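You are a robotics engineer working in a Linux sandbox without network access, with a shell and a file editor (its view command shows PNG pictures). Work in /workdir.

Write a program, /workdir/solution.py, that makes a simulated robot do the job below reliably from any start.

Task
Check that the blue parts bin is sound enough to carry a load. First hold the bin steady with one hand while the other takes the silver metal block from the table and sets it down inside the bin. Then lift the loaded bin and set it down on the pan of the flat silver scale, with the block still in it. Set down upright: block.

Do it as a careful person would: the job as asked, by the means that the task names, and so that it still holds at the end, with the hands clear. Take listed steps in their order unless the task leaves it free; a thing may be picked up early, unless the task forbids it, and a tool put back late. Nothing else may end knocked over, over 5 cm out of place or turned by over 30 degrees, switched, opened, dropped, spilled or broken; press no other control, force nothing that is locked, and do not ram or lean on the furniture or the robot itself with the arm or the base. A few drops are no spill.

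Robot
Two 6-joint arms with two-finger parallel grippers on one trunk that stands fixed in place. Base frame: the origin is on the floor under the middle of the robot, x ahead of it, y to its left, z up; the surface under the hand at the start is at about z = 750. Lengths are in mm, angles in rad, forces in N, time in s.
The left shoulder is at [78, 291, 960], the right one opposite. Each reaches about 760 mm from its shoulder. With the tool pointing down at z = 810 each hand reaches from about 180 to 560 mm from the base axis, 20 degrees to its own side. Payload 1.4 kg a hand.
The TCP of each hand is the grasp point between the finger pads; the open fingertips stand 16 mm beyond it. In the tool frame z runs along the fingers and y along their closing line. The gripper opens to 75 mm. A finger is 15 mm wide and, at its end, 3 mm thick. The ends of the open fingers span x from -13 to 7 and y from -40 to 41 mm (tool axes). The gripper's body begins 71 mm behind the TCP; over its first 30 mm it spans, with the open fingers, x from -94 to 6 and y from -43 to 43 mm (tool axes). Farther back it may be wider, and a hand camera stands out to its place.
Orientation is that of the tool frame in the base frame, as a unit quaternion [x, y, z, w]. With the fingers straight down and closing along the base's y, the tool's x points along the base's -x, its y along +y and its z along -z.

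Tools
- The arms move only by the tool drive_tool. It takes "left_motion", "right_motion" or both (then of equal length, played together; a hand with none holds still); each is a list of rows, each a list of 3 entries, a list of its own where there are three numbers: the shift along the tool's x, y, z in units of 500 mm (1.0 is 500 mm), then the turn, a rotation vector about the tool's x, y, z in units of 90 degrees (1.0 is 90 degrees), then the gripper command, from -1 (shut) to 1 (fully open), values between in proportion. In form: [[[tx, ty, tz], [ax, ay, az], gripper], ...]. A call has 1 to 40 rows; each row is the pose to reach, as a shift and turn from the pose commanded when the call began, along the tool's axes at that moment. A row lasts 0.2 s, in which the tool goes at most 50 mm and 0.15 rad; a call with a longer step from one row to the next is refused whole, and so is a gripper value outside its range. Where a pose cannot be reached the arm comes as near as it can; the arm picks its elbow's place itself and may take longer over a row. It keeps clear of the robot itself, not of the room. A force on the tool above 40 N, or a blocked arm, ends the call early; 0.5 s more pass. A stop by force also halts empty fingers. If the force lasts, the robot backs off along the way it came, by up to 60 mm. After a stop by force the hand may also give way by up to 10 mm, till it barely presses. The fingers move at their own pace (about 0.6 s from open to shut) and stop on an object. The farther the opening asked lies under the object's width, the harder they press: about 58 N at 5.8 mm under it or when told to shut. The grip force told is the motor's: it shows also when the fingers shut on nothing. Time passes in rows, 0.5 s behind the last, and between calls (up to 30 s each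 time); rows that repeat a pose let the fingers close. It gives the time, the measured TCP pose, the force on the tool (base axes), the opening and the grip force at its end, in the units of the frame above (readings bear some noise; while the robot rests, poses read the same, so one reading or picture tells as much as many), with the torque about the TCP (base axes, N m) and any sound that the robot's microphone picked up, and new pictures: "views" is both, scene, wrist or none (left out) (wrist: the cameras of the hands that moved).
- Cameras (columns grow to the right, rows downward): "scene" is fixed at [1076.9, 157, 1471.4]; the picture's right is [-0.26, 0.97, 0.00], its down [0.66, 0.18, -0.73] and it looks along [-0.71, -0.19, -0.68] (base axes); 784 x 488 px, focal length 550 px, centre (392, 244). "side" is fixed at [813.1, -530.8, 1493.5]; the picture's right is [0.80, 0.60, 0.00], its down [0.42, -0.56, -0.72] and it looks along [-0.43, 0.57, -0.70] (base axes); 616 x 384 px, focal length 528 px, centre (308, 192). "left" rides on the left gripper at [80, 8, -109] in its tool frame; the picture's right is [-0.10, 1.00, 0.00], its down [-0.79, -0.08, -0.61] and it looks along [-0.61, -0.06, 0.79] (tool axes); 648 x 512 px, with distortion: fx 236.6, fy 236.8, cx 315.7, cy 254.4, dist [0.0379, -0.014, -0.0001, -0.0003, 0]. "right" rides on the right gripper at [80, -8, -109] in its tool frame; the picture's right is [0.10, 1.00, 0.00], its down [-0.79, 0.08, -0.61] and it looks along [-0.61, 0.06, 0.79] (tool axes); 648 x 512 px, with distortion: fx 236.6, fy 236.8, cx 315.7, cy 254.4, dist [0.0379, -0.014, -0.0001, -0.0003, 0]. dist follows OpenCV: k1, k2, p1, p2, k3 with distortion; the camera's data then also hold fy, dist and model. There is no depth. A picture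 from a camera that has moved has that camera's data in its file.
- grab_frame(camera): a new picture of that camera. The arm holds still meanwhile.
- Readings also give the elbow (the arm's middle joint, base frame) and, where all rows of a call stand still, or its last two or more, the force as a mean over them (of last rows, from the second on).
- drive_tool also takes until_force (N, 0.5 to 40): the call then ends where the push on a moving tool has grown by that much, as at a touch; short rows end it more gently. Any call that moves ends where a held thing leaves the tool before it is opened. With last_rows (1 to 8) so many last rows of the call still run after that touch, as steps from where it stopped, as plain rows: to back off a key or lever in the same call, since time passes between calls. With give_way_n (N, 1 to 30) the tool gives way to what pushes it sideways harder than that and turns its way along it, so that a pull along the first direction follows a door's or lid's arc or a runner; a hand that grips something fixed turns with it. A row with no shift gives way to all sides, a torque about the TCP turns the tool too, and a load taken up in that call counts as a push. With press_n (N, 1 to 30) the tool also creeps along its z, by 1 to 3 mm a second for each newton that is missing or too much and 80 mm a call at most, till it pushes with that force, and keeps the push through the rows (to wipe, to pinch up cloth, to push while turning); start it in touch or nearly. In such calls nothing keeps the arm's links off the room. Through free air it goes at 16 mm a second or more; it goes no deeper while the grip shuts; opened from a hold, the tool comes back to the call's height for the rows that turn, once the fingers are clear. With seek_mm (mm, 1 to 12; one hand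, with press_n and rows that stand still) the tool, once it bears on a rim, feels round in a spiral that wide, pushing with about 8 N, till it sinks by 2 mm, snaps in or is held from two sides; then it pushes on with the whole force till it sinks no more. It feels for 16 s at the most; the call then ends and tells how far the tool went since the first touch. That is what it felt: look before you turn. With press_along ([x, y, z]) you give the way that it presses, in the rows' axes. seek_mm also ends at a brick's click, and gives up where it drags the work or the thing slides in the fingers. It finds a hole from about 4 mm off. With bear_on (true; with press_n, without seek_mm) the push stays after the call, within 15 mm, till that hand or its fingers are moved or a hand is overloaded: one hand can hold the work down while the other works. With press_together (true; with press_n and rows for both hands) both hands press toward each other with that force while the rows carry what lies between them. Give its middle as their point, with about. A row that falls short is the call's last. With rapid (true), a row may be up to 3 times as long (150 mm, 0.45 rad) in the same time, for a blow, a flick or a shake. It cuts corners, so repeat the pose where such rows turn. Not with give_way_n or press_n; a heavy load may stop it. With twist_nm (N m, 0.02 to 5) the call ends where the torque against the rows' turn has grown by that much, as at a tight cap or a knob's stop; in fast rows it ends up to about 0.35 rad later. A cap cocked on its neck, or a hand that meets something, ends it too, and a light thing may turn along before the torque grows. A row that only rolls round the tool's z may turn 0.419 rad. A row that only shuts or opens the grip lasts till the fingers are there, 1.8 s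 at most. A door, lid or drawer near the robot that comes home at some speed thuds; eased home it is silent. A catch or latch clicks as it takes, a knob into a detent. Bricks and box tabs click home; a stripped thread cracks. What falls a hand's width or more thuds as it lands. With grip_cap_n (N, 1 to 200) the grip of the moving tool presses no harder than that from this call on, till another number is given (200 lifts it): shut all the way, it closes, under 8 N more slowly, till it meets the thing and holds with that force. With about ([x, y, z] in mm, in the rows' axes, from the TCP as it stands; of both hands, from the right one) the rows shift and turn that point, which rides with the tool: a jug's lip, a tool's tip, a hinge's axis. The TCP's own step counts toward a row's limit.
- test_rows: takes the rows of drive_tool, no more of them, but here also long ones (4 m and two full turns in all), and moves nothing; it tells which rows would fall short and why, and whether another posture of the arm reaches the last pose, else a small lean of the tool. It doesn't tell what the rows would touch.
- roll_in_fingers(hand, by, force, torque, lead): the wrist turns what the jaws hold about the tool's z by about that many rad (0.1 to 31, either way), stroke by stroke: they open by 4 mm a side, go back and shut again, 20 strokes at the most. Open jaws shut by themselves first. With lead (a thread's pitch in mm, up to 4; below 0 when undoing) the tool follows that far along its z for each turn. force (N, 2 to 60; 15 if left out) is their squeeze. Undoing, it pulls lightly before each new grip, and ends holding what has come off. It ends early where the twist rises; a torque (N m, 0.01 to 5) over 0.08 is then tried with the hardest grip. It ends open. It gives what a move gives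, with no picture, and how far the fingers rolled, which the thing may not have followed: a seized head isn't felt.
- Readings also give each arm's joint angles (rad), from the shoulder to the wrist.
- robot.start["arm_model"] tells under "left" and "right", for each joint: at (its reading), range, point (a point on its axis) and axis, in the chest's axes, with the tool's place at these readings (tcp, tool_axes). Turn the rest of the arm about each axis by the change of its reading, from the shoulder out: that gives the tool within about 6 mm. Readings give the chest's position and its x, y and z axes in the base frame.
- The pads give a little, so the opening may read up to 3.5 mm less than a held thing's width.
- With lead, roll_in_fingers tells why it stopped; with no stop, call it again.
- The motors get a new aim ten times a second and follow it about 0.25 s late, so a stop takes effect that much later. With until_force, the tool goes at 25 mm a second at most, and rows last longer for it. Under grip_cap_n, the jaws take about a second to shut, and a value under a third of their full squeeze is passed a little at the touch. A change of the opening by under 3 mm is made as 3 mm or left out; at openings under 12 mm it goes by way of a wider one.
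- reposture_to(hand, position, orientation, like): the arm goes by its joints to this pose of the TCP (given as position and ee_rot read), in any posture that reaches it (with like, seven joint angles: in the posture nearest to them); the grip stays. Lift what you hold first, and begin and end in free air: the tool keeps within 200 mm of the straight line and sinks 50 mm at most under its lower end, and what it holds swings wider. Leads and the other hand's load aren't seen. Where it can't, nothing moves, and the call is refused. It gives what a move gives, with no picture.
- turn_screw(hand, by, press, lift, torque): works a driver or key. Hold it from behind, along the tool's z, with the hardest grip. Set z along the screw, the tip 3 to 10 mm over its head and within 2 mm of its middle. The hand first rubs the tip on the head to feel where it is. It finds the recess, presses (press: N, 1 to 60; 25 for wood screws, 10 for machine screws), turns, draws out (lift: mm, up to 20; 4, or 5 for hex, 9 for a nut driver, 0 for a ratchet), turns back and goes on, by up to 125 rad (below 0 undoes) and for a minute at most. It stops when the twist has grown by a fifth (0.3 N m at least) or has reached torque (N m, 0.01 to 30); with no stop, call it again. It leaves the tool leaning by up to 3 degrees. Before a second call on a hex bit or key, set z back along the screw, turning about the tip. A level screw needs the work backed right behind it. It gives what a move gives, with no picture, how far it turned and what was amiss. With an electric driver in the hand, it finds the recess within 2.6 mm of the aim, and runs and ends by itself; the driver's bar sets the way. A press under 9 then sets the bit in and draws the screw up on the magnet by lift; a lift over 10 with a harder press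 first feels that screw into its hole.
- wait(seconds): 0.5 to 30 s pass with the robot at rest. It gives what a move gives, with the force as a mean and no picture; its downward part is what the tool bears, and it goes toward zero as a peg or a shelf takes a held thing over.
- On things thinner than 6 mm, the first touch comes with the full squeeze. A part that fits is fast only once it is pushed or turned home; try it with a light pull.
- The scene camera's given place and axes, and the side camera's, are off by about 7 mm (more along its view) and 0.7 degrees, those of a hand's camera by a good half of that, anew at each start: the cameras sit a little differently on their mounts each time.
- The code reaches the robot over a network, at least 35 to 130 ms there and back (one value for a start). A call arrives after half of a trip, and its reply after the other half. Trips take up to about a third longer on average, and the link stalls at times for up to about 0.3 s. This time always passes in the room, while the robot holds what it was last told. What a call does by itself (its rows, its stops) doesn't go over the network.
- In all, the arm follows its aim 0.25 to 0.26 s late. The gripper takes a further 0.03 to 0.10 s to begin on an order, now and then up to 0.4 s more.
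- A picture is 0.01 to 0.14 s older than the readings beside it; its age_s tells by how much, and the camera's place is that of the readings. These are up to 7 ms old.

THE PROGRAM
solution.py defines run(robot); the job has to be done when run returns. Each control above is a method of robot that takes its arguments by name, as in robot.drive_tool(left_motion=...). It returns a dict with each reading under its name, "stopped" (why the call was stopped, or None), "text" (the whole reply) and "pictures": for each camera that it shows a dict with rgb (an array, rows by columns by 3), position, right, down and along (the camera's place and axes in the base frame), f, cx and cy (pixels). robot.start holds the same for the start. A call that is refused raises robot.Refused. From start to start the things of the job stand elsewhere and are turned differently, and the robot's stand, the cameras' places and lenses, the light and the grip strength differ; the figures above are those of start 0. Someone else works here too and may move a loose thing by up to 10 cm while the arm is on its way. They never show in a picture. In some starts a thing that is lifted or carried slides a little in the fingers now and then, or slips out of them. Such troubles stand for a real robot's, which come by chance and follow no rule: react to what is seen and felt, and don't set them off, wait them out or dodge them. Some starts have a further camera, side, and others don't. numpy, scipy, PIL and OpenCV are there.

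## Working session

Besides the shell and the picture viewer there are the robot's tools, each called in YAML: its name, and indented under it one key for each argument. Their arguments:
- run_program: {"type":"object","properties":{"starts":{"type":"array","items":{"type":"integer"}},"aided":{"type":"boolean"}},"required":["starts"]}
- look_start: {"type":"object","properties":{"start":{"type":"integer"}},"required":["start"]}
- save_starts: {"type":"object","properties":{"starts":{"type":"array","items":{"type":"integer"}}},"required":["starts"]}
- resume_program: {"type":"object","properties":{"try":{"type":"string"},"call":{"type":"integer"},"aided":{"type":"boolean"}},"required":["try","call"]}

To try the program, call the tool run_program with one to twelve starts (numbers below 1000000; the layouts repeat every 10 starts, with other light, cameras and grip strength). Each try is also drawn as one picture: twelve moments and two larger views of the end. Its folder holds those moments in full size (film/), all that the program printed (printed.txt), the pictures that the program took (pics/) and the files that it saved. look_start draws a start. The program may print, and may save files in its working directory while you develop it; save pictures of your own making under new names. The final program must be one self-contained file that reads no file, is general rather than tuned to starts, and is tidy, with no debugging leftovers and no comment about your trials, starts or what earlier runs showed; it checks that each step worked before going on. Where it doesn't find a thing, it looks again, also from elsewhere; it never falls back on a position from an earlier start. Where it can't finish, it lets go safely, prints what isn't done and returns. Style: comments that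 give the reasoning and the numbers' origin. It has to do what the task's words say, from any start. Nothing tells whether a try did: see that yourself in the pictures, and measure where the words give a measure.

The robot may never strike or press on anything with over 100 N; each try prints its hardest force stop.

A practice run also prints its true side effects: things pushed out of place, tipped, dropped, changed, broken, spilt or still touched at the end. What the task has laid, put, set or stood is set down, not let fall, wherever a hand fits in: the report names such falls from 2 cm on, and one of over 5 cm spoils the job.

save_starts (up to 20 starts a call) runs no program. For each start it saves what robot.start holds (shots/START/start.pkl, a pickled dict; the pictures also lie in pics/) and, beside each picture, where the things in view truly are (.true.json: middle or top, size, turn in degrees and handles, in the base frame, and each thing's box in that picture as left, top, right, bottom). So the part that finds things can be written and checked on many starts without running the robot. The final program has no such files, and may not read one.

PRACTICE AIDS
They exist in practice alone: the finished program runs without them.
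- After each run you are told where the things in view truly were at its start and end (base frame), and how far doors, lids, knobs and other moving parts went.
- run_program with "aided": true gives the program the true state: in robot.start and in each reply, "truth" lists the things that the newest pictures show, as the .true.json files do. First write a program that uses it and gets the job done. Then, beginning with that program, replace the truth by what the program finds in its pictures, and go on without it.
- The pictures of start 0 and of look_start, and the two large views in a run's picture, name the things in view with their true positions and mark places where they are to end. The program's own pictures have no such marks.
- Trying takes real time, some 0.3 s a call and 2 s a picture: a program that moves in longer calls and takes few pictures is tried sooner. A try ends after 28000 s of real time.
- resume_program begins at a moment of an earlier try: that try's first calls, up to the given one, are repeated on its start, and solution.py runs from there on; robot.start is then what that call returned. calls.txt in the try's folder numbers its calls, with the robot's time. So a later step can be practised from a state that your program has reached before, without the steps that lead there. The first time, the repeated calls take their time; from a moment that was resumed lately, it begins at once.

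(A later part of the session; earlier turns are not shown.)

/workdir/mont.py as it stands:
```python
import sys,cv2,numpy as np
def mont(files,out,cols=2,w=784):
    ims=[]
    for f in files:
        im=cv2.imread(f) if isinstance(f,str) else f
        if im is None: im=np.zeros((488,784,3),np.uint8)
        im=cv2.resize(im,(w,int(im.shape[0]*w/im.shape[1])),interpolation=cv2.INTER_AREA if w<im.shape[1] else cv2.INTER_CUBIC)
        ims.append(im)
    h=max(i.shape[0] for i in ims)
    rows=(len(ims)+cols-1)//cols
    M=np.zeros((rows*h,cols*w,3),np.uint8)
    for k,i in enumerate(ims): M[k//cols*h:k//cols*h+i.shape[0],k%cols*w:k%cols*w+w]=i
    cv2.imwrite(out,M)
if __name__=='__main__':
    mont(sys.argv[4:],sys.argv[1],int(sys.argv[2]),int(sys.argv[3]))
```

run_program:
  starts: [140,141,142,143,144,145,146,147,148,149]

```text
start 140: the program ran to its end; ended at 119 s after 110 calls; force stops 0; side effects: none; picture: runs/043_start140/film.png
truly, at the start (base frame, mm): blue parts bin middle [491.0, -40.0, 812.0], turned -103.0 degrees; short test block middle [273.0, -115.0, 787.0], turned 56.0 degrees; cover bin top [491.0, -40.0, 754.0], turned -103.0 degrees; parts scale pan top [677.0, 143.0, 768.0], turned -135.0 degrees; usb stick middle [316.0, -340.0, 754.0], turned -65.0 degrees; parts scale tare button middle [565.0, 177.0, 769.0], slid to -0.0 (shut 0.0, open 2.0); down button middle [538.0, -293.0, 798.0], slid to -0.0 (shut 0.0, open 3.0); probe button middle [517.0, -319.0, 798.0], slid to -0.0 (shut 0.0, open 3.0); speed dial middle [488.0, -350.0, 804.0], turned to 70.0 degrees (shut 0.0, open 70.0); power switch middle [573.0, -264.0, 798.0], turned to 20.0 degrees (shut 0.0, open 20.0); up button middle [560.0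, -312.0, 798.0], slid to -0.0 (shut 0.0, open 3.0); cycle button middle [539.0, -337.0, 798.0], slid to -0.0 (shut 0.0, open 3.0); jog box middle [558.0, -330.0, 773.0], turned -129.0 degrees; emergency stop middle [534.0, -387.0, 815.0], slid to 0.0 (shut 0.0, open 7.0); parts scale middle [665.0, 156.0, 759.0], turned -135.0 degrees
truly, at the end (base frame, mm): blue parts bin middle [675.0, 137.0, 830.0], turned -44.0 degrees; short test block middle [700.0, 139.0, 809.0], turned 30.0 degrees; speed dial middle [488.0, -350.0, 804.0], turned to 70.0 degrees (shut 0.0, open 70.0); usb stick middle [316.0, -340.0, 754.0], turned -65.0 degrees; probe button middle [517.0, -319.0, 798.0], slid to -0.0 (shut 0.0, open 3.0); emergency stop middle [534.0, -387.0, 815.0], slid to 0.0 (shut 0.0, open 7.0); down button middle [538.0, -293.0, 798.0], slid to -0.0 (shut 0.0, open 3.0); cycle button middle [539.0, -337.0, 798.0], slid to -0.0 (shut 0.0, open 3.0); up button middle [560.0, -312.0, 798.0], slid to -0.0 (shut 0.0, open 3.0); jog box middle [558.0, -330.0, 773.0], turned -129.0 degrees; power switch middle [573.0, -264.0, 798.0], turned to 20.0 degrees (shut 0.0, open 20.0); parts scale tare button middle [565.0, 177.0, 769.0], slid to -0.0 (shut 0.0, open 2.0); parts scale middle [665.0, 156.0, 759.0], turned -135.0 degrees
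truly, parts that move: parts scale tare button slides from 0 (shut) to 2 (open) mm: -0 at the start, -0 to -0 on the way, -0 at the end; down button slides from 0 (shut) to 3 (open) mm: -0 at the start, -0 to -0 on the way, -0 at the end; probe button slides from 0 (shut) to 3 (open) mm: -0 at the start, -0 to -0 on the way, -0 at the end; speed dial turns from 0 (shut) to 70 (open) degrees: 70 at the start, 70 to 70 on the way, 70 at the end; power switch turns from 0 (shut) to 20 (open) degrees: 20 at the start, 20 to 20 on the way, 20 at the end; up button slides from 0 (shut) to 3 (open) mm: -0 at the start, -0 to -0 on the way, -0 at the end; cycle button slides from 0 (shut) to 3 (open) mm: -0 at the start, -0 to -0 on the way, -0 at the end; emergency stop slides from 0 (shut) to 7 (open) mm: 0 at the start, 0 to 0 on the way, 0 at the end
Done: the bin stands on the scale's pan with the block upright in it.

start 141: the program ran to its end; ended at 117 s after 121 calls; force stops 0; side effects: none; picture: runs/043_start141/film.png
truly, at the start (base frame, mm): blue parts bin middle [523.0, 33.0, 812.0], turned 21.0 degrees; short test block middle [269.0, -54.0, 787.0], turned -87.0 degrees; cover bin top [523.0, 33.0, 754.0], turned 21.0 degrees; parts scale pan top [677.0, 214.0, 768.0], turned -135.0 degrees; usb stick middle [316.0, -269.0, 754.0], turned -65.0 degrees; speed dial middle [488.0, -279.0, 804.0], turned to 70.0 degrees (shut 0.0, open 70.0); probe button middle [517.0, -248.0, 798.0], slid to -0.0 (shut 0.0, open 3.0); down button middle [538.0, -223.0, 798.0], slid to -0.0 (shut 0.0, open 3.0); power switch middle [573.0, -194.0, 798.0], turned to 20.0 degrees (shut 0.0, open 20.0); parts scale tare button middle [565.0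, 248.0, 769.0], slid to -0.0 (shut 0.0, open 2.0); cycle button middle [539.0, -267.0, 798.0], slid to -0.0 (shut 0.0, open 3.0); up button middle [560.0, -241.0, 798.0], slid to -0.0 (shut 0.0, open 3.0); jog box middle [558.0, -260.0, 773.0], turned -129.0 degrees; emergency stop middle [534.0, -317.0, 815.0], slid to 0.0 (shut 0.0, open 7.0)
truly, at the end (base frame, mm): blue parts bin middle [688.0, 217.0, 830.0], turned 18.0 degrees; short test block middle [712.0, 169.0, 809.0], turned -163.0 degrees; cover bin top [688.0, 217.0, 772.0], turned 18.0 degrees; parts scale pan top [677.0, 214.0, 768.0], turned -135.0 degrees; speed dial middle [488.0, -279.0, 804.0], turned to 70.0 degrees (shut 0.0, open 70.0); usb stick middle [316.0, -269.0, 754.0], turned -65.0 degrees; emergency stop middle [534.0, -317.0, 815.0], slid to 0.0 (shut 0.0, open 7.0); probe button middle [517.0, -248.0, 798.0], slid to -0.0 (shut 0.0, open 3.0); cycle button middle [539.0, -267.0, 798.0], slid to -0.0 (shut 0.0, open 3.0); down button middle [538.0, -223.0, 798.0], slid to -0.0 (shut 0.0, open 3.0); up button middle [560.0, -241.0, 798.0], slid to -0.0 (shut 0.0, open 3.0); jog box middle [558.0, -260.0, 773.0], turned -129.0 degrees; power switch middle [573.0, -194.0, 798.0], turned to 20.0 degrees (shut 0.0, open 20.0); parts scale tare button middle [565.0, 248.0, 769.0], slid to -0.0 (shut 0.0, open 2.0); parts scale middle [665.0, 226.0, 759.0], turned -135.0 degrees
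truly, parts that move: speed dial turns from 0 (shut) to 70 (open) degrees: 70 at the start, 70 to 70 on the way, 70 at the end; probe button slides from 0 (shut) to 3 (open) mm: -0 at the start, -0 to -0 on the way, -0 at the end; down button slides from 0 (shut) to 3 (open) mm: -0 at the start, -0 to -0 on the way, -0 at the end; power switch turns from 0 (shut) to 20 (open) degrees: 20 at the start, 20 to 20 on the way, 20 at the end; parts scale tare button slides from 0 (shut) to 2 (open) mm: -0 at the start, -0 to -0 on the way, -0 at the end; cycle button slides from 0 (shut) to 3 (open) mm: -0 at the start, -0 to -0 on the way, -0 at the end; up button slides from 0 (shut) to 3 (open) mm: -0 at the start, -0 to -0 on the way, -0 at the end; emergency stop slides from 0 (shut) to 7 (open) mm: 0 at the start, 0 to 0 on the way, 0 at the end
Done: the bin stands on the scale's pan with the block upright in it.

start 142: the program ran to its end; ended at 111 s after 107 calls; force stops 0; side effects: none; picture: runs/043_start142/film.png
truly, at the start (base frame, mm): blue parts bin middle [557.0, -27.0, 812.0], turned 28.0 degrees; short test block middle [474.0, -175.0, 787.0], turned -11.0 degrees; cover bin top [557.0, -27.0, 754.0], turned 28.0 degrees; parts scale pan top [713.0, 107.0, 768.0], turned -135.0 degrees; parts scale tare button middle [600.0, 142.0, 769.0], slid to -0.0 (shut 0.0, open 2.0); usb stick middle [352.0, -375.0, 754.0], turned -65.0 degrees; speed dial middle [523.0, -385.0, 804.0], turned to 70.0 degrees (shut 0.0, open 70.0); probe button middle [552.0, -354.0, 798.0], slid to -0.0 (shut 0.0, open 3.0); down button middle [573.0, -329.0, 798.0], slid to -0.0 (shut 0.0, open 3.0); power switch middle [608.0, -300.0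, 798.0], turned to 20.0 degrees (shut 0.0, open 20.0); cycle button middle [575.0, -373.0, 798.0], slid to -0.0 (shut 0.0, open 3.0); up button middle [595.0, -347.0, 798.0], slid to -0.0 (shut 0.0, open 3.0); jog box middle [593.0, -366.0, 773.0], turned -129.0 degrees; parts scale middle [700.0, 120.0, 759.0], turned -135.0 degrees; emergency stop middle [569.0, -423.0, 815.0], slid to 0.0 (shut 0.0, open 7.0)
truly, at the end (base frame, mm): blue parts bin middle [731.0, 121.0, 830.0], turned 28.0 degrees; short test block middle [757.0, 85.0, 809.0], turned 28.0 degrees; usb stick middle [352.0, -375.0, 754.0], turned -65.0 degrees; speed dial middle [523.0, -385.0, 804.0], turned to 70.0 degrees (shut 0.0, open 70.0); probe button middle [552.0, -354.0, 798.0], slid to -0.0 (shut 0.0, open 3.0); down button middle [573.0, -329.0, 798.0], slid to -0.0 (shut 0.0, open 3.0); emergency stop middle [569.0, -423.0, 815.0], slid to 0.0 (shut 0.0, open 7.0); cycle button middle [575.0, -373.0, 798.0], slid to -0.0 (shut 0.0, open 3.0); up button middle [595.0, -347.0, 798.0], slid to -0.0 (shut 0.0, open 3.0); power switch middle [608.0, -300.0, 798.0], turned to 20.0 degrees (shut 0.0, open 20.0); jog box middle [593.0, -366.0, 773.0], turned -129.0 degrees; parts scale tare button middle [600.0, 142.0, 769.0], slid to -0.0 (shut 0.0, open 2.0)
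truly, parts that move: parts scale tare button slides from 0 (shut) to 2 (open) mm: -0 at the start, -0 to -0 on the way, -0 at the end; speed dial turns from 0 (shut) to 70 (open) degrees: 70 at the start, 70 to 70 on the way, 70 at the end; probe button slides from 0 (shut) to 3 (open) mm: -0 at the start, -0 to -0 on the way, -0 at the end; down button slides from 0 (shut) to 3 (open) mm: -0 at the start, -0 to -0 on the way, -0 at the end; power switch turns from 0 (shut) to 20 (open) degrees: 20 at the start, 20 to 20 on the way, 20 at the end; cycle button slides from 0 (shut) to 3 (open) mm: -0 at the start, -0 to -0 on the way, -0 at the end; up button slides from 0 (shut) to 3 (open) mm: -0 at the start, -0 to -0 on the way, -0 at the end; emergency stop slides from 0 (shut) to 7 (open) mm: 0 at the start, 0 to 0 on the way, 0 at the end
Done: the bin stands on the scale's pan with the block upright in it.

start 143: the program ran to its end; ended at 259 s after 141 calls; force stops 0; side effects: none; picture: runs/043_start143/film.png
truly, at the start (base frame, mm): blue parts bin middle [413.0, -61.0, 812.0], turned -160.0 degrees; short test block middle [228.0, -272.0, 787.0], turned 118.0 degrees; cover bin top [413.0, -61.0, 754.0], turned -160.0 degrees; parts scale pan top [677.0, 72.0, 768.0], turned -135.0 degrees; down button middle [538.0, -364.0, 798.0], slid to -0.0 (shut 0.0, open 3.0); usb stick middle [316.0, -411.0, 754.0], turned -65.0 degrees; probe button middle [517.0, -390.0, 798.0], slid to -0.0 (shut 0.0, open 3.0); speed dial middle [488.0, -421.0, 804.0], turned to 70.0 degrees (shut 0.0, open 70.0); power switch middle [573.0, -335.0, 798.0], turned to 20.0 degrees (shut 0.0, open 20.0); up button middle [560.0, -382.0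, 798.0], slid to -0.0 (shut 0.0, open 3.0); cycle button middle [539.0, -408.0, 798.0], slid to -0.0 (shut 0.0, open 3.0); jog box middle [558.0, -401.0, 773.0], turned -129.0 degrees; emergency stop middle [534.0, -458.0, 815.0], slid to 0.0 (shut 0.0, open 7.0); parts scale tare button middle [565.0, 107.0, 769.0], slid to -0.0 (shut 0.0, open 2.0)
truly, at the end (base frame, mm): blue parts bin middle [415.0, -63.0, 812.0], turned -160.0 degrees; short test block middle [228.0, -272.0, 787.0], turned 118.0 degrees; cover bin top [415.0, -63.0, 754.0], turned -160.0 degrees; parts scale pan top [677.0, 72.0, 768.0], turned -135.0 degrees; usb stick middle [316.0, -411.0, 754.0], turned -65.0 degrees; speed dial middle [488.0, -421.0, 804.0], turned to 70.0 degrees (shut 0.0, open 70.0); probe button middle [517.0, -390.0, 798.0], slid to -0.0 (shut 0.0, open 3.0); down button middle [538.0, -364.0, 798.0], slid to -0.0 (shut 0.0, open 3.0); cycle button middle [539.0, -408.0, 798.0], slid to -0.0 (shut 0.0, open 3.0); emergency stop middle [534.0, -458.0, 815.0], slid to 0.0 (shut 0.0, open 7.0); up button middle [560.0, -382.0, 798.0], slid to -0.0 (shut 0.0, open 3.0); power switch middle [573.0, -335.0, 798.0], turned to 20.0 degrees (shut 0.0, open 20.0); jog box middle [558.0, -401.0, 773.0], turned -129.0 degrees; parts scale tare button middle [565.0, 107.0, 769.0], slid to -0.0 (shut 0.0, open 2.0)
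truly, parts that move: down button slides from 0 (shut) to 3 (open) mm: -0 at the start, -0 to -0 on the way, -0 at the end; probe button slides from 0 (shut) to 3 (open) mm: -0 at the start, -0 to -0 on the way, -0 at the end; speed dial turns from 0 (shut) to 70 (open) degrees: 70 at the start, 70 to 70 on the way, 70 at the end; power switch turns from 0 (shut) to 20 (open) degrees: 20 at the start, 20 to 20 on the way, 20 at the end; up button slides from 0 (shut) to 3 (open) mm: -0 at the start, -0 to -0 on the way, -0 at the end; cycle button slides from 0 (shut) to 3 (open) mm: -0 at the start, -0 to -0 on the way, -0 at the end; emergency stop slides from 0 (shut) to 7 (open) mm: 0 at the start, 0 to 0 on the way, 0 at the end; parts scale tare button slides from 0 (shut) to 2 (open) mm: -0 at the start, -0 to -0 on the way, -0 at the end
Trouble: the block is out of sight.
Trouble: the block is out of sight.
Trouble: the block is out of reach or sight, and there is no better place for the bin.
Trouble: the block is out of sight.
Trouble: the block is out of sight.
Trouble: the block is out of reach or sight, and there is no better place for the bin.
Not done: the block does not stand in the bin, and the loaded bin is not on the scale's pan.

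start 144: the program ran to its end; ended at 101 s after 103 calls; force stops 0; side effects: none; picture: runs/043_start144/film.png
truly, at the start (base frame, mm): blue parts bin middle [491.0, -57.0, 812.0], turned 77.0 degrees; short test block middle [359.0, -187.0, 787.0], turned -56.0 degrees; cover bin top [491.0, -57.0, 754.0], turned 77.0 degrees; parts scale pan top [677.0, 143.0, 768.0], turned -135.0 degrees; speed dial middle [488.0, -350.0, 804.0], turned to 70.0 degrees (shut 0.0, open 70.0); usb stick middle [316.0, -340.0, 754.0], turned -65.0 degrees; probe button middle [517.0, -319.0, 798.0], slid to -0.0 (shut 0.0, open 3.0); down button middle [538.0, -293.0, 798.0], slid to -0.0 (shut 0.0, open 3.0); cycle button middle [539.0, -337.0, 798.0], slid to -0.0 (shut 0.0, open 3.0); up button middle [560.0, -312.0, 798.0], slid to -0.0 (shut 0.0, open 3.0); power switch middle [573.0, -264.0, 798.0], turned to 20.0 degrees (shut 0.0, open 20.0); emergency stop middle [534.0, -387.0, 815.0], slid to 0.0 (shut 0.0, open 7.0); jog box middle [558.0, -330.0, 773.0], turned -129.0 degrees; parts scale tare button middle [565.0, 177.0, 769.0], slid to -0.0 (shut 0.0, open 2.0)
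truly, at the end (base frame, mm): blue parts bin middle [684.0, 140.0, 830.0], turned 135.0 degrees; short test block middle [711.0, 172.0, 809.0], turned 30.0 degrees; cover bin top [684.0, 140.0, 772.0], turned 135.0 degrees; parts scale pan top [677.0, 143.0, 768.0], turned -135.0 degrees; usb stick middle [316.0, -340.0, 754.0], turned -65.0 degrees; speed dial middle [488.0, -350.0, 804.0], turned to 70.0 degrees (shut 0.0, open 70.0); probe button middle [517.0, -319.0, 798.0], slid to -0.0 (shut 0.0, open 3.0); emergency stop middle [534.0, -387.0, 815.0], slid to 0.0 (shut 0.0, open 7.0); down button middle [538.0, -293.0, 798.0], slid to -0.0 (shut 0.0, open 3.0); cycle button middle [539.0, -337.0, 798.0], slid to -0.0 (shut 0.0, open 3.0); up button middle [560.0, -312.0, 798.0], slid to -0.0 (shut 0.0, open 3.0); jog box middle [558.0, -330.0, 773.0], turned -129.0 degrees; power switch middle [573.0, -264.0, 798.0], turned to 20.0 degrees (shut 0.0, open 20.0); parts scale tare button middle [565.0, 177.0, 769.0], slid to -0.0 (shut 0.0, open 2.0)
truly, parts that move: speed dial turns from 0 (shut) to 70 (open) degrees: 70 at the start, 70 to 70 on the way, 70 at the end; probe button slides from 0 (shut) to 3 (open) mm: -0 at the start, -0 to -0 on the way, -0 at the end; down button slides from 0 (shut) to 3 (open) mm: -0 at the start, -0 to -0 on the way, -0 at the end; cycle button slides from 0 (shut) to 3 (open) mm: -0 at the start, -0 to -0 on the way, -0 at the end; up button slides from 0 (shut) to 3 (open) mm: -0 at the start, -0 to -0 on the way, -0 at the end; power switch turns from 0 (shut) to 20 (open) degrees: 20 at the start, 20 to 20 on the way, 20 at the end; emergency stop slides from 0 (shut) to 7 (open) mm: 0 at the start, 0 to 0 on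 the way, 0 at the end; parts scale tare button slides from 0 (shut) to 2 (open) mm: -0 at the start, -0 to -0 on the way, -0 at the end
Done: the bin stands on the scale's pan with the block upright in it.

start 145: the program ran to its end; ended at 114 s after 112 calls; force stops 0; side effects: none; picture: runs/043_start145/film.png
truly, at the start (base frame, mm): blue parts bin middle [438.0, -13.0, 812.0], turned -115.0 degrees; short test block middle [259.0, -96.0, 787.0], turned -86.0 degrees; cover bin top [438.0, -13.0, 754.0], turned -115.0 degrees; parts scale pan top [677.0, 143.0, 768.0], turned -135.0 degrees; usb stick middle [316.0, -340.0, 754.0], turned -65.0 degrees; speed dial middle [488.0, -350.0, 804.0], turned to 70.0 degrees (shut 0.0, open 70.0); probe button middle [517.0, -319.0, 798.0], slid to -0.0 (shut 0.0, open 3.0); down button middle [538.0, -293.0, 798.0], slid to -0.0 (shut 0.0, open 3.0); power switch middle [573.0, -264.0, 798.0], turned to 20.0 degrees (shut 0.0, open 20.0); cycle button middle [539.0, -337.0, 798.0], slid to -0.0 (shut 0.0, open 3.0); up button middle [560.0, -311.0, 798.0], slid to -0.0 (shut 0.0, open 3.0); jog box middle [558.0, -330.0, 773.0], turned -129.0 degrees; emergency stop middle [534.0, -387.0, 815.0], slid to 0.0 (shut 0.0, open 7.0); parts scale tare button middle [565.0, 178.0, 769.0], slid to -0.0 (shut 0.0, open 2.0)
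truly, at the end (base frame, mm): blue parts bin middle [682.0, 134.0, 830.0], turned -44.0 degrees; short test block middle [709.0, 168.0, 809.0], turned -44.0 degrees; parts scale pan top [677.0, 143.0, 768.0], turned -135.0 degrees; usb stick middle [316.0, -340.0, 754.0], turned -65.0 degrees; speed dial middle [488.0, -350.0, 804.0], turned to 70.0 degrees (shut 0.0, open 70.0); probe button middle [517.0, -319.0, 798.0], slid to -0.0 (shut 0.0, open 3.0); emergency stop middle [534.0, -387.0, 815.0], slid to 0.0 (shut 0.0, open 7.0); cycle button middle [539.0, -337.0, 798.0], slid to -0.0 (shut 0.0, open 3.0); down button middle [538.0, -293.0, 798.0], slid to -0.0 (shut 0.0, open 3.0); up button middle [560.0, -311.0, 798.0], slid to -0.0 (shut 0.0, open 3.0); jog box middle [558.0, -330.0, 773.0], turned -129.0 degrees; power switch middle [573.0, -264.0, 798.0], turned to 20.0 degrees (shut 0.0, open 20.0); parts scale tare button middle [565.0, 178.0, 769.0], slid to -0.0 (shut 0.0, open 2.0); parts scale middle [665.0, 156.0, 759.0], turned -135.0 degrees
truly, parts that move: speed dial turns from 0 (shut) to 70 (open) degrees: 70 at the start, 70 to 70 on the way, 70 at the end; probe button slides from 0 (shut) to 3 (open) mm: -0 at the start, -0 to -0 on the way, -0 at the end; down button slides from 0 (shut) to 3 (open) mm: -0 at the start, -0 to -0 on the way, -0 at the end; power switch turns from 0 (shut) to 20 (open) degrees: 20 at the start, 20 to 20 on the way, 20 at the end; cycle button slides from 0 (shut) to 3 (open) mm: -0 at the start, -0 to -0 on the way, -0 at the end; up button slides from 0 (shut) to 3 (open) mm: -0 at the start, -0 to -0 on the way, -0 at the end; emergency stop slides from 0 (shut) to 7 (open) mm: 0 at the start, 0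 to 0 on the way, 0 at the end; parts scale tare button slides from 0 (shut) to 2 (open) mm: -0 at the start, -0 to -0 on the way, -0 at the end
Done: the bin stands on the scale's pan with the block upright in it.

start 146: the program ran to its end; ended at 129 s after 122 calls; force stops 0; side effects: none; picture: runs/043_start146/film.png
truly, at the start (base frame, mm): blue parts bin middle [467.0, 5.0, 812.0], turned 36.0 degrees; short test block middle [269.0, -102.0, 787.0], turned -166.0 degrees; cover bin top [467.0, 5.0, 754.0], turned 36.0 degrees; parts scale pan top [677.0, 143.0, 768.0], turned -135.0 degrees; usb stick middle [316.0, -340.0, 754.0], turned -65.0 degrees; speed dial middle [488.0, -350.0, 804.0], turned to 70.0 degrees (shut 0.0, open 70.0); probe button middle [517.0, -319.0, 798.0], slid to -0.0 (shut 0.0, open 3.0); down button middle [538.0, -293.0, 798.0], slid to -0.0 (shut 0.0, open 3.0); power switch middle [573.0, -264.0, 798.0], turned to 20.0 degrees (shut 0.0, open 20.0); cycle button middle [539.0, -337.0, 798.0], slid to -0.0 (shut 0.0, open 3.0); up button middle [560.0, -311.0, 798.0], slid to -0.0 (shut 0.0, open 3.0); parts scale tare button middle [565.0, 178.0, 769.0], slid to -0.0 (shut 0.0, open 2.0); jog box middle [558.0, -330.0, 773.0], turned -129.0 degrees; emergency stop middle [534.0, -387.0, 815.0], slid to 0.0 (shut 0.0, open 7.0); parts scale middle [665.0, 156.0, 759.0], turned -135.0 degrees
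truly, at the end (base frame, mm): blue parts bin middle [683.0, 134.0, 830.0], turned 133.0 degrees; short test block middle [728.0, 154.0, 809.0], turned -153.0 degrees; cover bin top [683.0, 134.0, 772.0], turned 133.0 degrees; parts scale pan top [677.0, 143.0, 768.0], turned -135.0 degrees; speed dial middle [488.0, -350.0, 804.0], turned to 70.0 degrees (shut 0.0, open 70.0); usb stick middle [316.0, -340.0, 754.0], turned -65.0 degrees; probe button middle [517.0, -319.0, 798.0], slid to -0.0 (shut 0.0, open 3.0); emergency stop middle [534.0, -387.0, 815.0], slid to 0.0 (shut 0.0, open 7.0); down button middle [538.0, -293.0, 798.0], slid to -0.0 (shut 0.0, open 3.0); cycle button middle [539.0, -337.0, 798.0], slid to -0.0 (shut 0.0, open 3.0); up button middle [560.0, -311.0, 798.0], slid to -0.0 (shut 0.0, open 3.0); jog box middle [558.0, -330.0, 773.0], turned -129.0 degrees; power switch middle [573.0, -264.0, 798.0], turned to 20.0 degrees (shut 0.0, open 20.0); parts scale tare button middle [565.0, 178.0, 769.0], slid to -0.0 (shut 0.0, open 2.0)
truly, parts that move: speed dial turns from 0 (shut) to 70 (open) degrees: 70 at the start, 70 to 70 on the way, 70 at the end; probe button slides from 0 (shut) to 3 (open) mm: -0 at the start, -0 to -0 on the way, -0 at the end; down button slides from 0 (shut) to 3 (open) mm: -0 at the start, -0 to -0 on the way, -0 at the end; power switch turns from 0 (shut) to 20 (open) degrees: 20 at the start, 20 to 20 on the way, 20 at the end; cycle button slides from 0 (shut) to 3 (open) mm: -0 at the start, -0 to -0 on the way, -0 at the end; up button slides from 0 (shut) to 3 (open) mm: -0 at the start, -0 to -0 on the way, -0 at the end; parts scale tare button slides from 0 (shut) to 2 (open) mm: -0 at the start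, -0 to -0 on the way, -0 at the end; emergency stop slides from 0 (shut) to 7 (open) mm: 0 at the start, 0 to 0 on the way, 0 at the end
Done: the bin stands on the scale's pan with the block upright in it.

start 147: the program ran to its end; ended at 201 s after 181 calls; force stops 0; side effects: none; picture: runs/043_start147/film.png
truly, at the start (base frame, mm): blue parts bin middle [440.0, -71.0, 812.0], turned -97.0 degrees; short test block middle [486.0, -202.0, 787.0], turned 49.0 degrees; cover bin top [440.0, -71.0, 754.0], turned -97.0 degrees; parts scale pan top [578.0, 180.0, 768.0], turned -90.0 degrees; parts scale tare button middle [474.0, 125.0, 769.0], slid to -0.0 (shut 0.0, open 2.0); parts scale middle [560.0, 180.0, 759.0], turned -90.0 degrees
truly, at the end (base frame, mm): blue parts bin middle [574.0, 181.0, 830.0], turned -148.0 degrees; short test block middle [561.0, 176.0, 809.0], turned -1.0 degrees; cover bin top [574.0, 181.0, 772.0], turned -148.0 degrees; parts scale pan top [578.0, 180.0, 768.0], turned -90.0 degrees; parts scale tare button middle [474.0, 125.0, 769.0], slid to -0.0 (shut 0.0, open 2.0); parts scale middle [560.0, 180.0, 759.0], turned -90.0 degrees; usb stick middle [664.0, -417.0, 754.0], turned -20.0 degrees
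truly, parts that move: parts scale tare button slides from 0 (shut) to 2 (open) mm: -0 at the start, -0 to -0 on the way, -0 at the end; power switch turns from 0 (shut) to 20 (open) degrees: 20 at the start, 20 to 20 on the way, 20 at the end; down button slides from 0 (shut) to 3 (open) mm: -0 at the start, -0 to -0 on the way, -0 at the end; up button slides from 0 (shut) to 3 (open) mm: -0 at the start, -0 to -0 on the way, -0 at the end; probe button slides from 0 (shut) to 3 (open) mm: -0 at the start, -0 to -0 on the way, -0 at the end; cycle button slides from 0 (shut) to 3 (open) mm: -0 at the start, -0 to -0 on the way, -0 at the end; speed dial turns from 0 (shut) to 70 (open) degrees: 70 at the start, 70 to 70 on the way, 70 at the end; emergency stop slides from 0 (shut) to 7 (open) mm: 0 at the start, 0 to 0 on the way, 0 at the end
Trouble: the bin is not where it was.
Done: the bin stands on the scale's pan with the block upright in it.

start 148: the program ran to its end; ended at 119 s after 126 calls; force stops 0; side effects: none; picture: runs/043_start148/film.png
truly, at the start (base frame, mm): blue parts bin middle [445.0, -28.0, 812.0], turned -158.0 degrees; short test block middle [316.0, -151.0, 787.0], turned -83.0 degrees; cover bin top [445.0, -28.0, 754.0], turned -158.0 degrees; parts scale pan top [713.0, 107.0, 768.0], turned -135.0 degrees; usb stick middle [352.0, -375.0, 754.0], turned -65.0 degrees; speed dial middle [523.0, -385.0, 804.0], turned to 70.0 degrees (shut 0.0, open 70.0); probe button middle [552.0, -354.0, 798.0], slid to -0.0 (shut 0.0, open 3.0); down button middle [573.0, -329.0, 798.0], slid to -0.0 (shut 0.0, open 3.0); power switch middle [608.0, -300.0, 798.0], turned to 20.0 degrees (shut 0.0, open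 20.0); cycle button middle [575.0, -373.0, 798.0], slid to -0.0 (shut 0.0, open 3.0); up button middle [595.0, -347.0, 798.0], slid to -0.0 (shut 0.0, open 3.0); jog box middle [593.0, -366.0, 773.0], turned -129.0 degrees; emergency stop middle [569.0, -423.0, 815.0], slid to 0.0 (shut 0.0, open 7.0); parts scale tare button middle [600.0, 142.0, 769.0], slid to -0.0 (shut 0.0, open 2.0)
truly, at the end (base frame, mm): blue parts bin middle [734.0, 124.0, 830.0], turned -150.0 degrees; short test block middle [760.0, 111.0, 809.0], turned -150.0 degrees; cover bin top [734.0, 124.0, 772.0], turned -150.0 degrees; parts scale pan top [713.0, 107.0, 768.0], turned -135.0 degrees; usb stick middle [352.0, -375.0, 754.0], turned -65.0 degrees; speed dial middle [523.0, -385.0, 804.0], turned to 70.0 degrees (shut 0.0, open 70.0); probe button middle [552.0, -354.0, 798.0], slid to -0.0 (shut 0.0, open 3.0); down button middle [573.0, -329.0, 798.0], slid to -0.0 (shut 0.0, open 3.0); cycle button middle [575.0, -373.0, 798.0], slid to -0.0 (shut 0.0, open 3.0); emergency stop middle [569.0, -423.0, 815.0], slid to 0.0 (shut 0.0, open 7.0); up button middle [595.0, -347.0, 798.0], slid to -0.0 (shut 0.0, open 3.0); power switch middle [608.0, -300.0, 798.0], turned to 20.0 degrees (shut 0.0, open 20.0); jog box middle [593.0, -366.0, 773.0], turned -129.0 degrees; parts scale tare button middle [600.0, 142.0, 769.0], slid to -0.0 (shut 0.0, open 2.0)
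truly, parts that move: speed dial turns from 0 (shut) to 70 (open) degrees: 70 at the start, 70 to 70 on the way, 70 at the end; probe button slides from 0 (shut) to 3 (open) mm: -0 at the start, -0 to -0 on the way, -0 at the end; down button slides from 0 (shut) to 3 (open) mm: -0 at the start, -0 to -0 on the way, -0 at the end; power switch turns from 0 (shut) to 20 (open) degrees: 20 at the start, 20 to 20 on the way, 20 at the end; cycle button slides from 0 (shut) to 3 (open) mm: -0 at the start, -0 to -0 on the way, -0 at the end; up button slides from 0 (shut) to 3 (open) mm: -0 at the start, -0 to -0 on the way, -0 at the end; emergency stop slides from 0 (shut) to 7 (open) mm: 0 at the start, 0 to 0 on the way, 0 at the end; parts scale tare button slides from 0 (shut) to 2 (open) mm: -0 at the start, -0 to -0 on the way, -0 at the end
Done: the bin stands on the scale's pan with the block upright in it.

start 149: the program ran to its end; ended at 113 s after 108 calls; force stops 0; side effects: none; picture: runs/043_start149/film.png
truly, at the start (base frame, mm): blue parts bin middle [474.0, 4.0, 812.0], turned -132.0 degrees; short test block middle [313.0, -159.0, 787.0], turned -174.0 degrees; cover bin top [474.0, 4.0, 754.0], turned -132.0 degrees; parts scale pan top [677.0, 143.0, 768.0], turned -135.0 degrees; parts scale tare button middle [565.0, 178.0, 769.0], slid to -0.0 (shut 0.0, open 2.0); usb stick middle [316.0, -340.0, 754.0], turned -65.0 degrees; speed dial middle [488.0, -350.0, 804.0], turned to 70.0 degrees (shut 0.0, open 70.0); probe button middle [517.0, -319.0, 798.0], slid to -0.0 (shut 0.0, open 3.0); down button middle [538.0, -293.0, 798.0], slid to -0.0 (shut 0.0, open 3.0); power switch middle [573.0, -264.0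, 798.0], turned to 20.0 degrees (shut 0.0, open 20.0); parts scale middle [665.0, 156.0, 759.0], turned -135.0 degrees; cycle button middle [539.0, -337.0, 798.0], slid to -0.0 (shut 0.0, open 3.0); up button middle [560.0, -311.0, 798.0], slid to -0.0 (shut 0.0, open 3.0); jog box middle [558.0, -330.0, 773.0], turned -129.0 degrees; emergency stop middle [534.0, -387.0, 815.0], slid to 0.0 (shut 0.0, open 7.0)
truly, at the end (base frame, mm): blue parts bin middle [692.0, 149.0, 830.0], turned -164.0 degrees; short test block middle [706.0, 104.0, 809.0], turned 108.0 degrees; cover bin top [692.0, 149.0, 772.0], turned -164.0 degrees; parts scale pan top [677.0, 143.0, 768.0], turned -135.0 degrees; usb stick middle [316.0, -340.0, 754.0], turned -65.0 degrees; speed dial middle [488.0, -350.0, 804.0], turned to 70.0 degrees (shut 0.0, open 70.0); probe button middle [517.0, -319.0, 798.0], slid to -0.0 (shut 0.0, open 3.0); emergency stop middle [534.0, -387.0, 815.0], slid to 0.0 (shut 0.0, open 7.0); down button middle [538.0, -293.0, 798.0], slid to -0.0 (shut 0.0, open 3.0); cycle button middle [539.0, -337.0, 798.0], slid to -0.0 (shut 0.0, open 3.0); up button middle [560.0, -311.0, 798.0], slid to -0.0 (shut 0.0, open 3.0); jog box middle [558.0, -330.0, 773.0], turned -129.0 degrees; power switch middle [573.0, -264.0, 798.0], turned to 20.0 degrees (shut 0.0, open 20.0); parts scale tare button middle [565.0, 178.0, 769.0], slid to -0.0 (shut 0.0, open 2.0); parts scale middle [665.0, 156.0, 759.0], turned -135.0 degrees
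truly, parts that move: parts scale tare button slides from 0 (shut) to 2 (open) mm: -0 at the start, -0 to -0 on the way, -0 at the end; speed dial turns from 0 (shut) to 70 (open) degrees: 70 at the start, 70 to 70 on the way, 70 at the end; probe button slides from 0 (shut) to 3 (open) mm: -0 at the start, -0 to -0 on the way, -0 at the end; down button slides from 0 (shut) to 3 (open) mm: -0 at the start, -0 to -0 on the way, -0 at the end; power switch turns from 0 (shut) to 20 (open) degrees: 20 at the start, 20 to 20 on the way, 20 at the end; cycle button slides from 0 (shut) to 3 (open) mm: -0 at the start, -0 to -0 on the way, -0 at the end; up button slides from 0 (shut) to 3 (open) mm: -0 at the start, -0 to -0 on the way, -0 at the end; emergency stop slides from 0 (shut) to 7 (open) mm: 0 at the start, 0 to 0 on the way, 0 at the end
Done: the bin stands on the scale's pan with the block upright in it.
```

View /workdir/runs/043_start143/film.png

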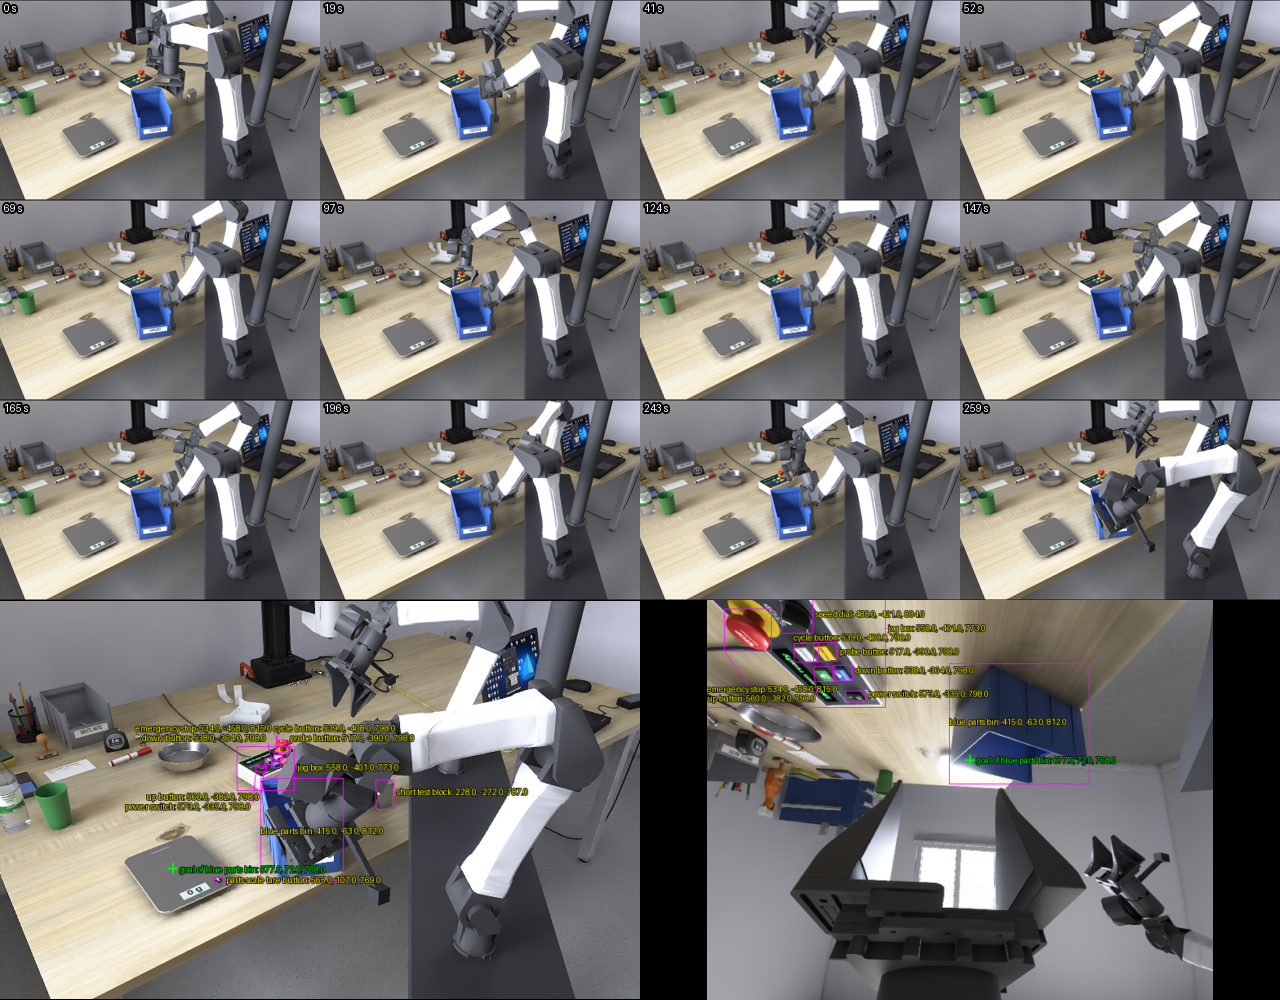

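```bash
cd /workdir; ls runs/043_start143/pics | grep png | tr '\n' ' '; echo; cat rp.py; cat rp2.py; cat film.py
```

```text
000_left.png 000_right.png 000_scene.png 000_side.png 006_scene.png 007_side.png 008_left.png 010_scene.png 011_side.png 012_left.png 016_scene.png 017_side.png 018_right.png 021_scene.png 022_side.png 023_right.png 025_scene.png 026_side.png 027_right.png 032_scene.png 033_side.png 034_right.png 037_scene.png 038_side.png 039_right.png 041_scene.png 042_side.png 043_right.png 048_scene.png 049_side.png 050_right.png 053_scene.png 054_side.png 055_right.png 061_scene.png 062_side.png 063_right.png 069_scene.png 070_side.png 071_right.png 077_scene.png 078_side.png 079_right.png 084_scene.png 085_side.png 086_right.png 090_scene.png 091_side.png 092_right.png 095_scene.png 096_side.png 097_right.png 099_scene.png 100_side.png 101_right.png 106_scene.png 107_side.png 108_right.png 110_scene.png 111_side.png 112_right.png 114_scene.png 115_side.png 116_right.png 120_scene.png 121_side.png 122_right.png 124_scene.png 125_side.png 126_right.png 131_scene.png 132_side.png 133_right.png 138_scene.png 139_side.png 140_right.png 145_scene.png 146_side.png 147_right.png 152_scene.png 153_side.png 154_right.png 157_scene.png 158_side.png 159_right.png 
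# offline replay helpers
import time,sys,pickle,glob
exec(''.join(open(f'/workdir/src/{n}.py').read() for n in('a_head','b_arm_model','c_plan','d_vision','e_motion','f_job')))
from mont import mont
np.set_printoptions(precision=1,suppress=True,linewidth=200)
class FakeRobot:
    def __init__(s,rec):
        s.pics={c:{**p,'rgb':cv2.imdecode(p['rgb'],1)} for c,p in rec['pics'].items()}
        s.start={**rec['reply'],'pictures':s.pics}
    def grab_frame(s,camera): raise KeyError(camera)
def load(d):
    R=pickle.load(open(d+'/rec.pkl','rb'))
    for i,r in enumerate(R):
        if r['pics'] is None: r['pics']=R[i-1]['pics']
    return R
def job_of(rec):
    j=Job(FakeRobot(rec))
    for n,p in rec['pre'].items(): setattr(j,n,p)
    for c,(e,l) in rec['mounts'].items():
        if c in j.cameras.mounts: j.cameras.mounts[c].error=e; j.cameras.mounts[c].leeway=l
    for h,g in rec['grips'].items(): j.arms[h].grip=g
    j.holder=rec['holder'] and j.arms[rec['holder']]
    return j
def view(j,c):
    v=j.cameras.view(c); v.rgb=j.link.pictures[c]['rgb']; return v
def draw(v,things,zoom=1,crop=None,shade=True):
    im=np.ascontiguousarray(v.rgb[...,::-1]).copy()
    if shade: im[~v.open]=im[~v.open]*[1,.6,1]
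    im=cv2.resize(im,None,fx=zoom,fy=zoom,interpolation=cv2.INTER_CUBIC)
    for shape,pose in things:
        l,a,f,w=find_edges(v,shape,pose,3)
        for q,ww in zip(v.project(to_world(pose,l)),w):
            cv2.circle(im,tuple(np.round((q+.5)*zoom-.5).astype(int).tolist()),1,(0,255,0) if ww>.5 else (0,0,255),-1)
    if crop is not None:
        c=np.clip(v.project(crop[0]),crop[1],v.size-crop[1]); a=((c-crop[1])*zoom).astype(int); n=int(2*crop[1]*zoom)
        im=im[a[1]:a[1]+n,a[0]:a[0]+n]
    return im
def tc(rec,name):
    t=rec['truth'][{'bin':'blue parts bin','block':'short test block','scale':'parts scale pan'}[name]]
    return np.array(t.get('centre',t.get('top')),float)
def P(p,mid=0): return 'None' if p is None else f"({' '.join('%d'%round(v) for v in to_world(p,mid*UP))} y{np.degrees(yaw_of(p)):.0f} t{np.degrees(lean_of(p)):.0f})"
def grid(ims,cols,out):
    h=max(i.shape[0] for i in ims); w=max(i.shape[1] for i in ims)
    rows=-(-len(ims)//cols); G=np.zeros((rows*h,cols*w,3),np.uint8)
    for k,i in enumerate(ims): G[k//cols*h:k//cols*h+i.shape[0],k%cols*w:k%cols*w+i.shape[1]]=i
    cv2.imwrite(out,G)
# replay from a try's own pictures
from rp import *
import rp,json,os
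_R=load('/workdir/runs/021_start50')[0]
def _cam(p): return np.array(p['position']),np.array([p[k] for k in('right','down','along')]).T
MOUNT={h:compose(inverse((np.array(_R['reply'][h+'_position']),Rotation.from_quat(_R['reply'][h+'_ee_rot']).as_matrix())),_cam(_R['pics'][h])) for h in OTHER}
def groups(d):
    F=sorted((int(os.path.basename(f).split('_')[0]),f) for f in glob.glob(f'{d}/pics/*.json')); G=[]; last=-9
    for n,f in F:
        c=f.split('_')[-1][:-5]
        if n>last+1 or c in G[-1][1]: G.append((n,{}))
        G[-1][1][c]=f; last=n
    return G
def job_at(g,opening={}):
    pics={c:{**json.load(open(f)),'rgb':cv2.imread(f[:-4]+'png')[...,::-1]} for c,f in g.items()}; reply={}
    for h in OTHER:
        t=compose(_cam(pics[h]),inverse(MOUNT[h])) if h in pics else PARK[h]
        reply|={h+'_position':t[0],h+'_ee_rot':Rotation.from_matrix(t[1]).as_quat(),h+'_opening':opening.get(h,75)}
    j=Job(SimpleNamespace(start={**reply,'pictures':pics})); j.there=[j.arms[h] for h in OTHER if h in pics]; return j
import sys,glob,cv2,numpy as np,os
d,cam,a,b,cols,w=sys.argv[1],sys.argv[2],int(sys.argv[3]),int(sys.argv[4]),int(sys.argv[5]),int(sys.argv[6]); step=int(sys.argv[7]) if len(sys.argv)>7 else 1
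F=sorted((int(os.path.basename(f).split('_')[0]),f) for f in glob.glob(f'{d}/pics/*_{cam}.png'))
F=[x for x in F if a<=x[0]<=b][::step]; ims=[]
for n,f in F:
    im=cv2.imread(f); im=cv2.resize(im,(w,round(w*im.shape[0]/im.shape[1])),interpolation=cv2.INTER_AREA); cv2.putText(im,str(n),(3,16),0,.55,(0,255,255),2); ims.append(im)
h=ims[0].shape[0]; rows=-(-len(ims)//cols); G=np.zeros((rows*h,cols*w,3),np.uint8)
for k,i in enumerate(ims): G[k//cols*h:k//cols*h+h,k%cols*w:k%cols*w+w]=i
cv2.imwrite('v/film.png',G); print([n for n,_ in F])
```

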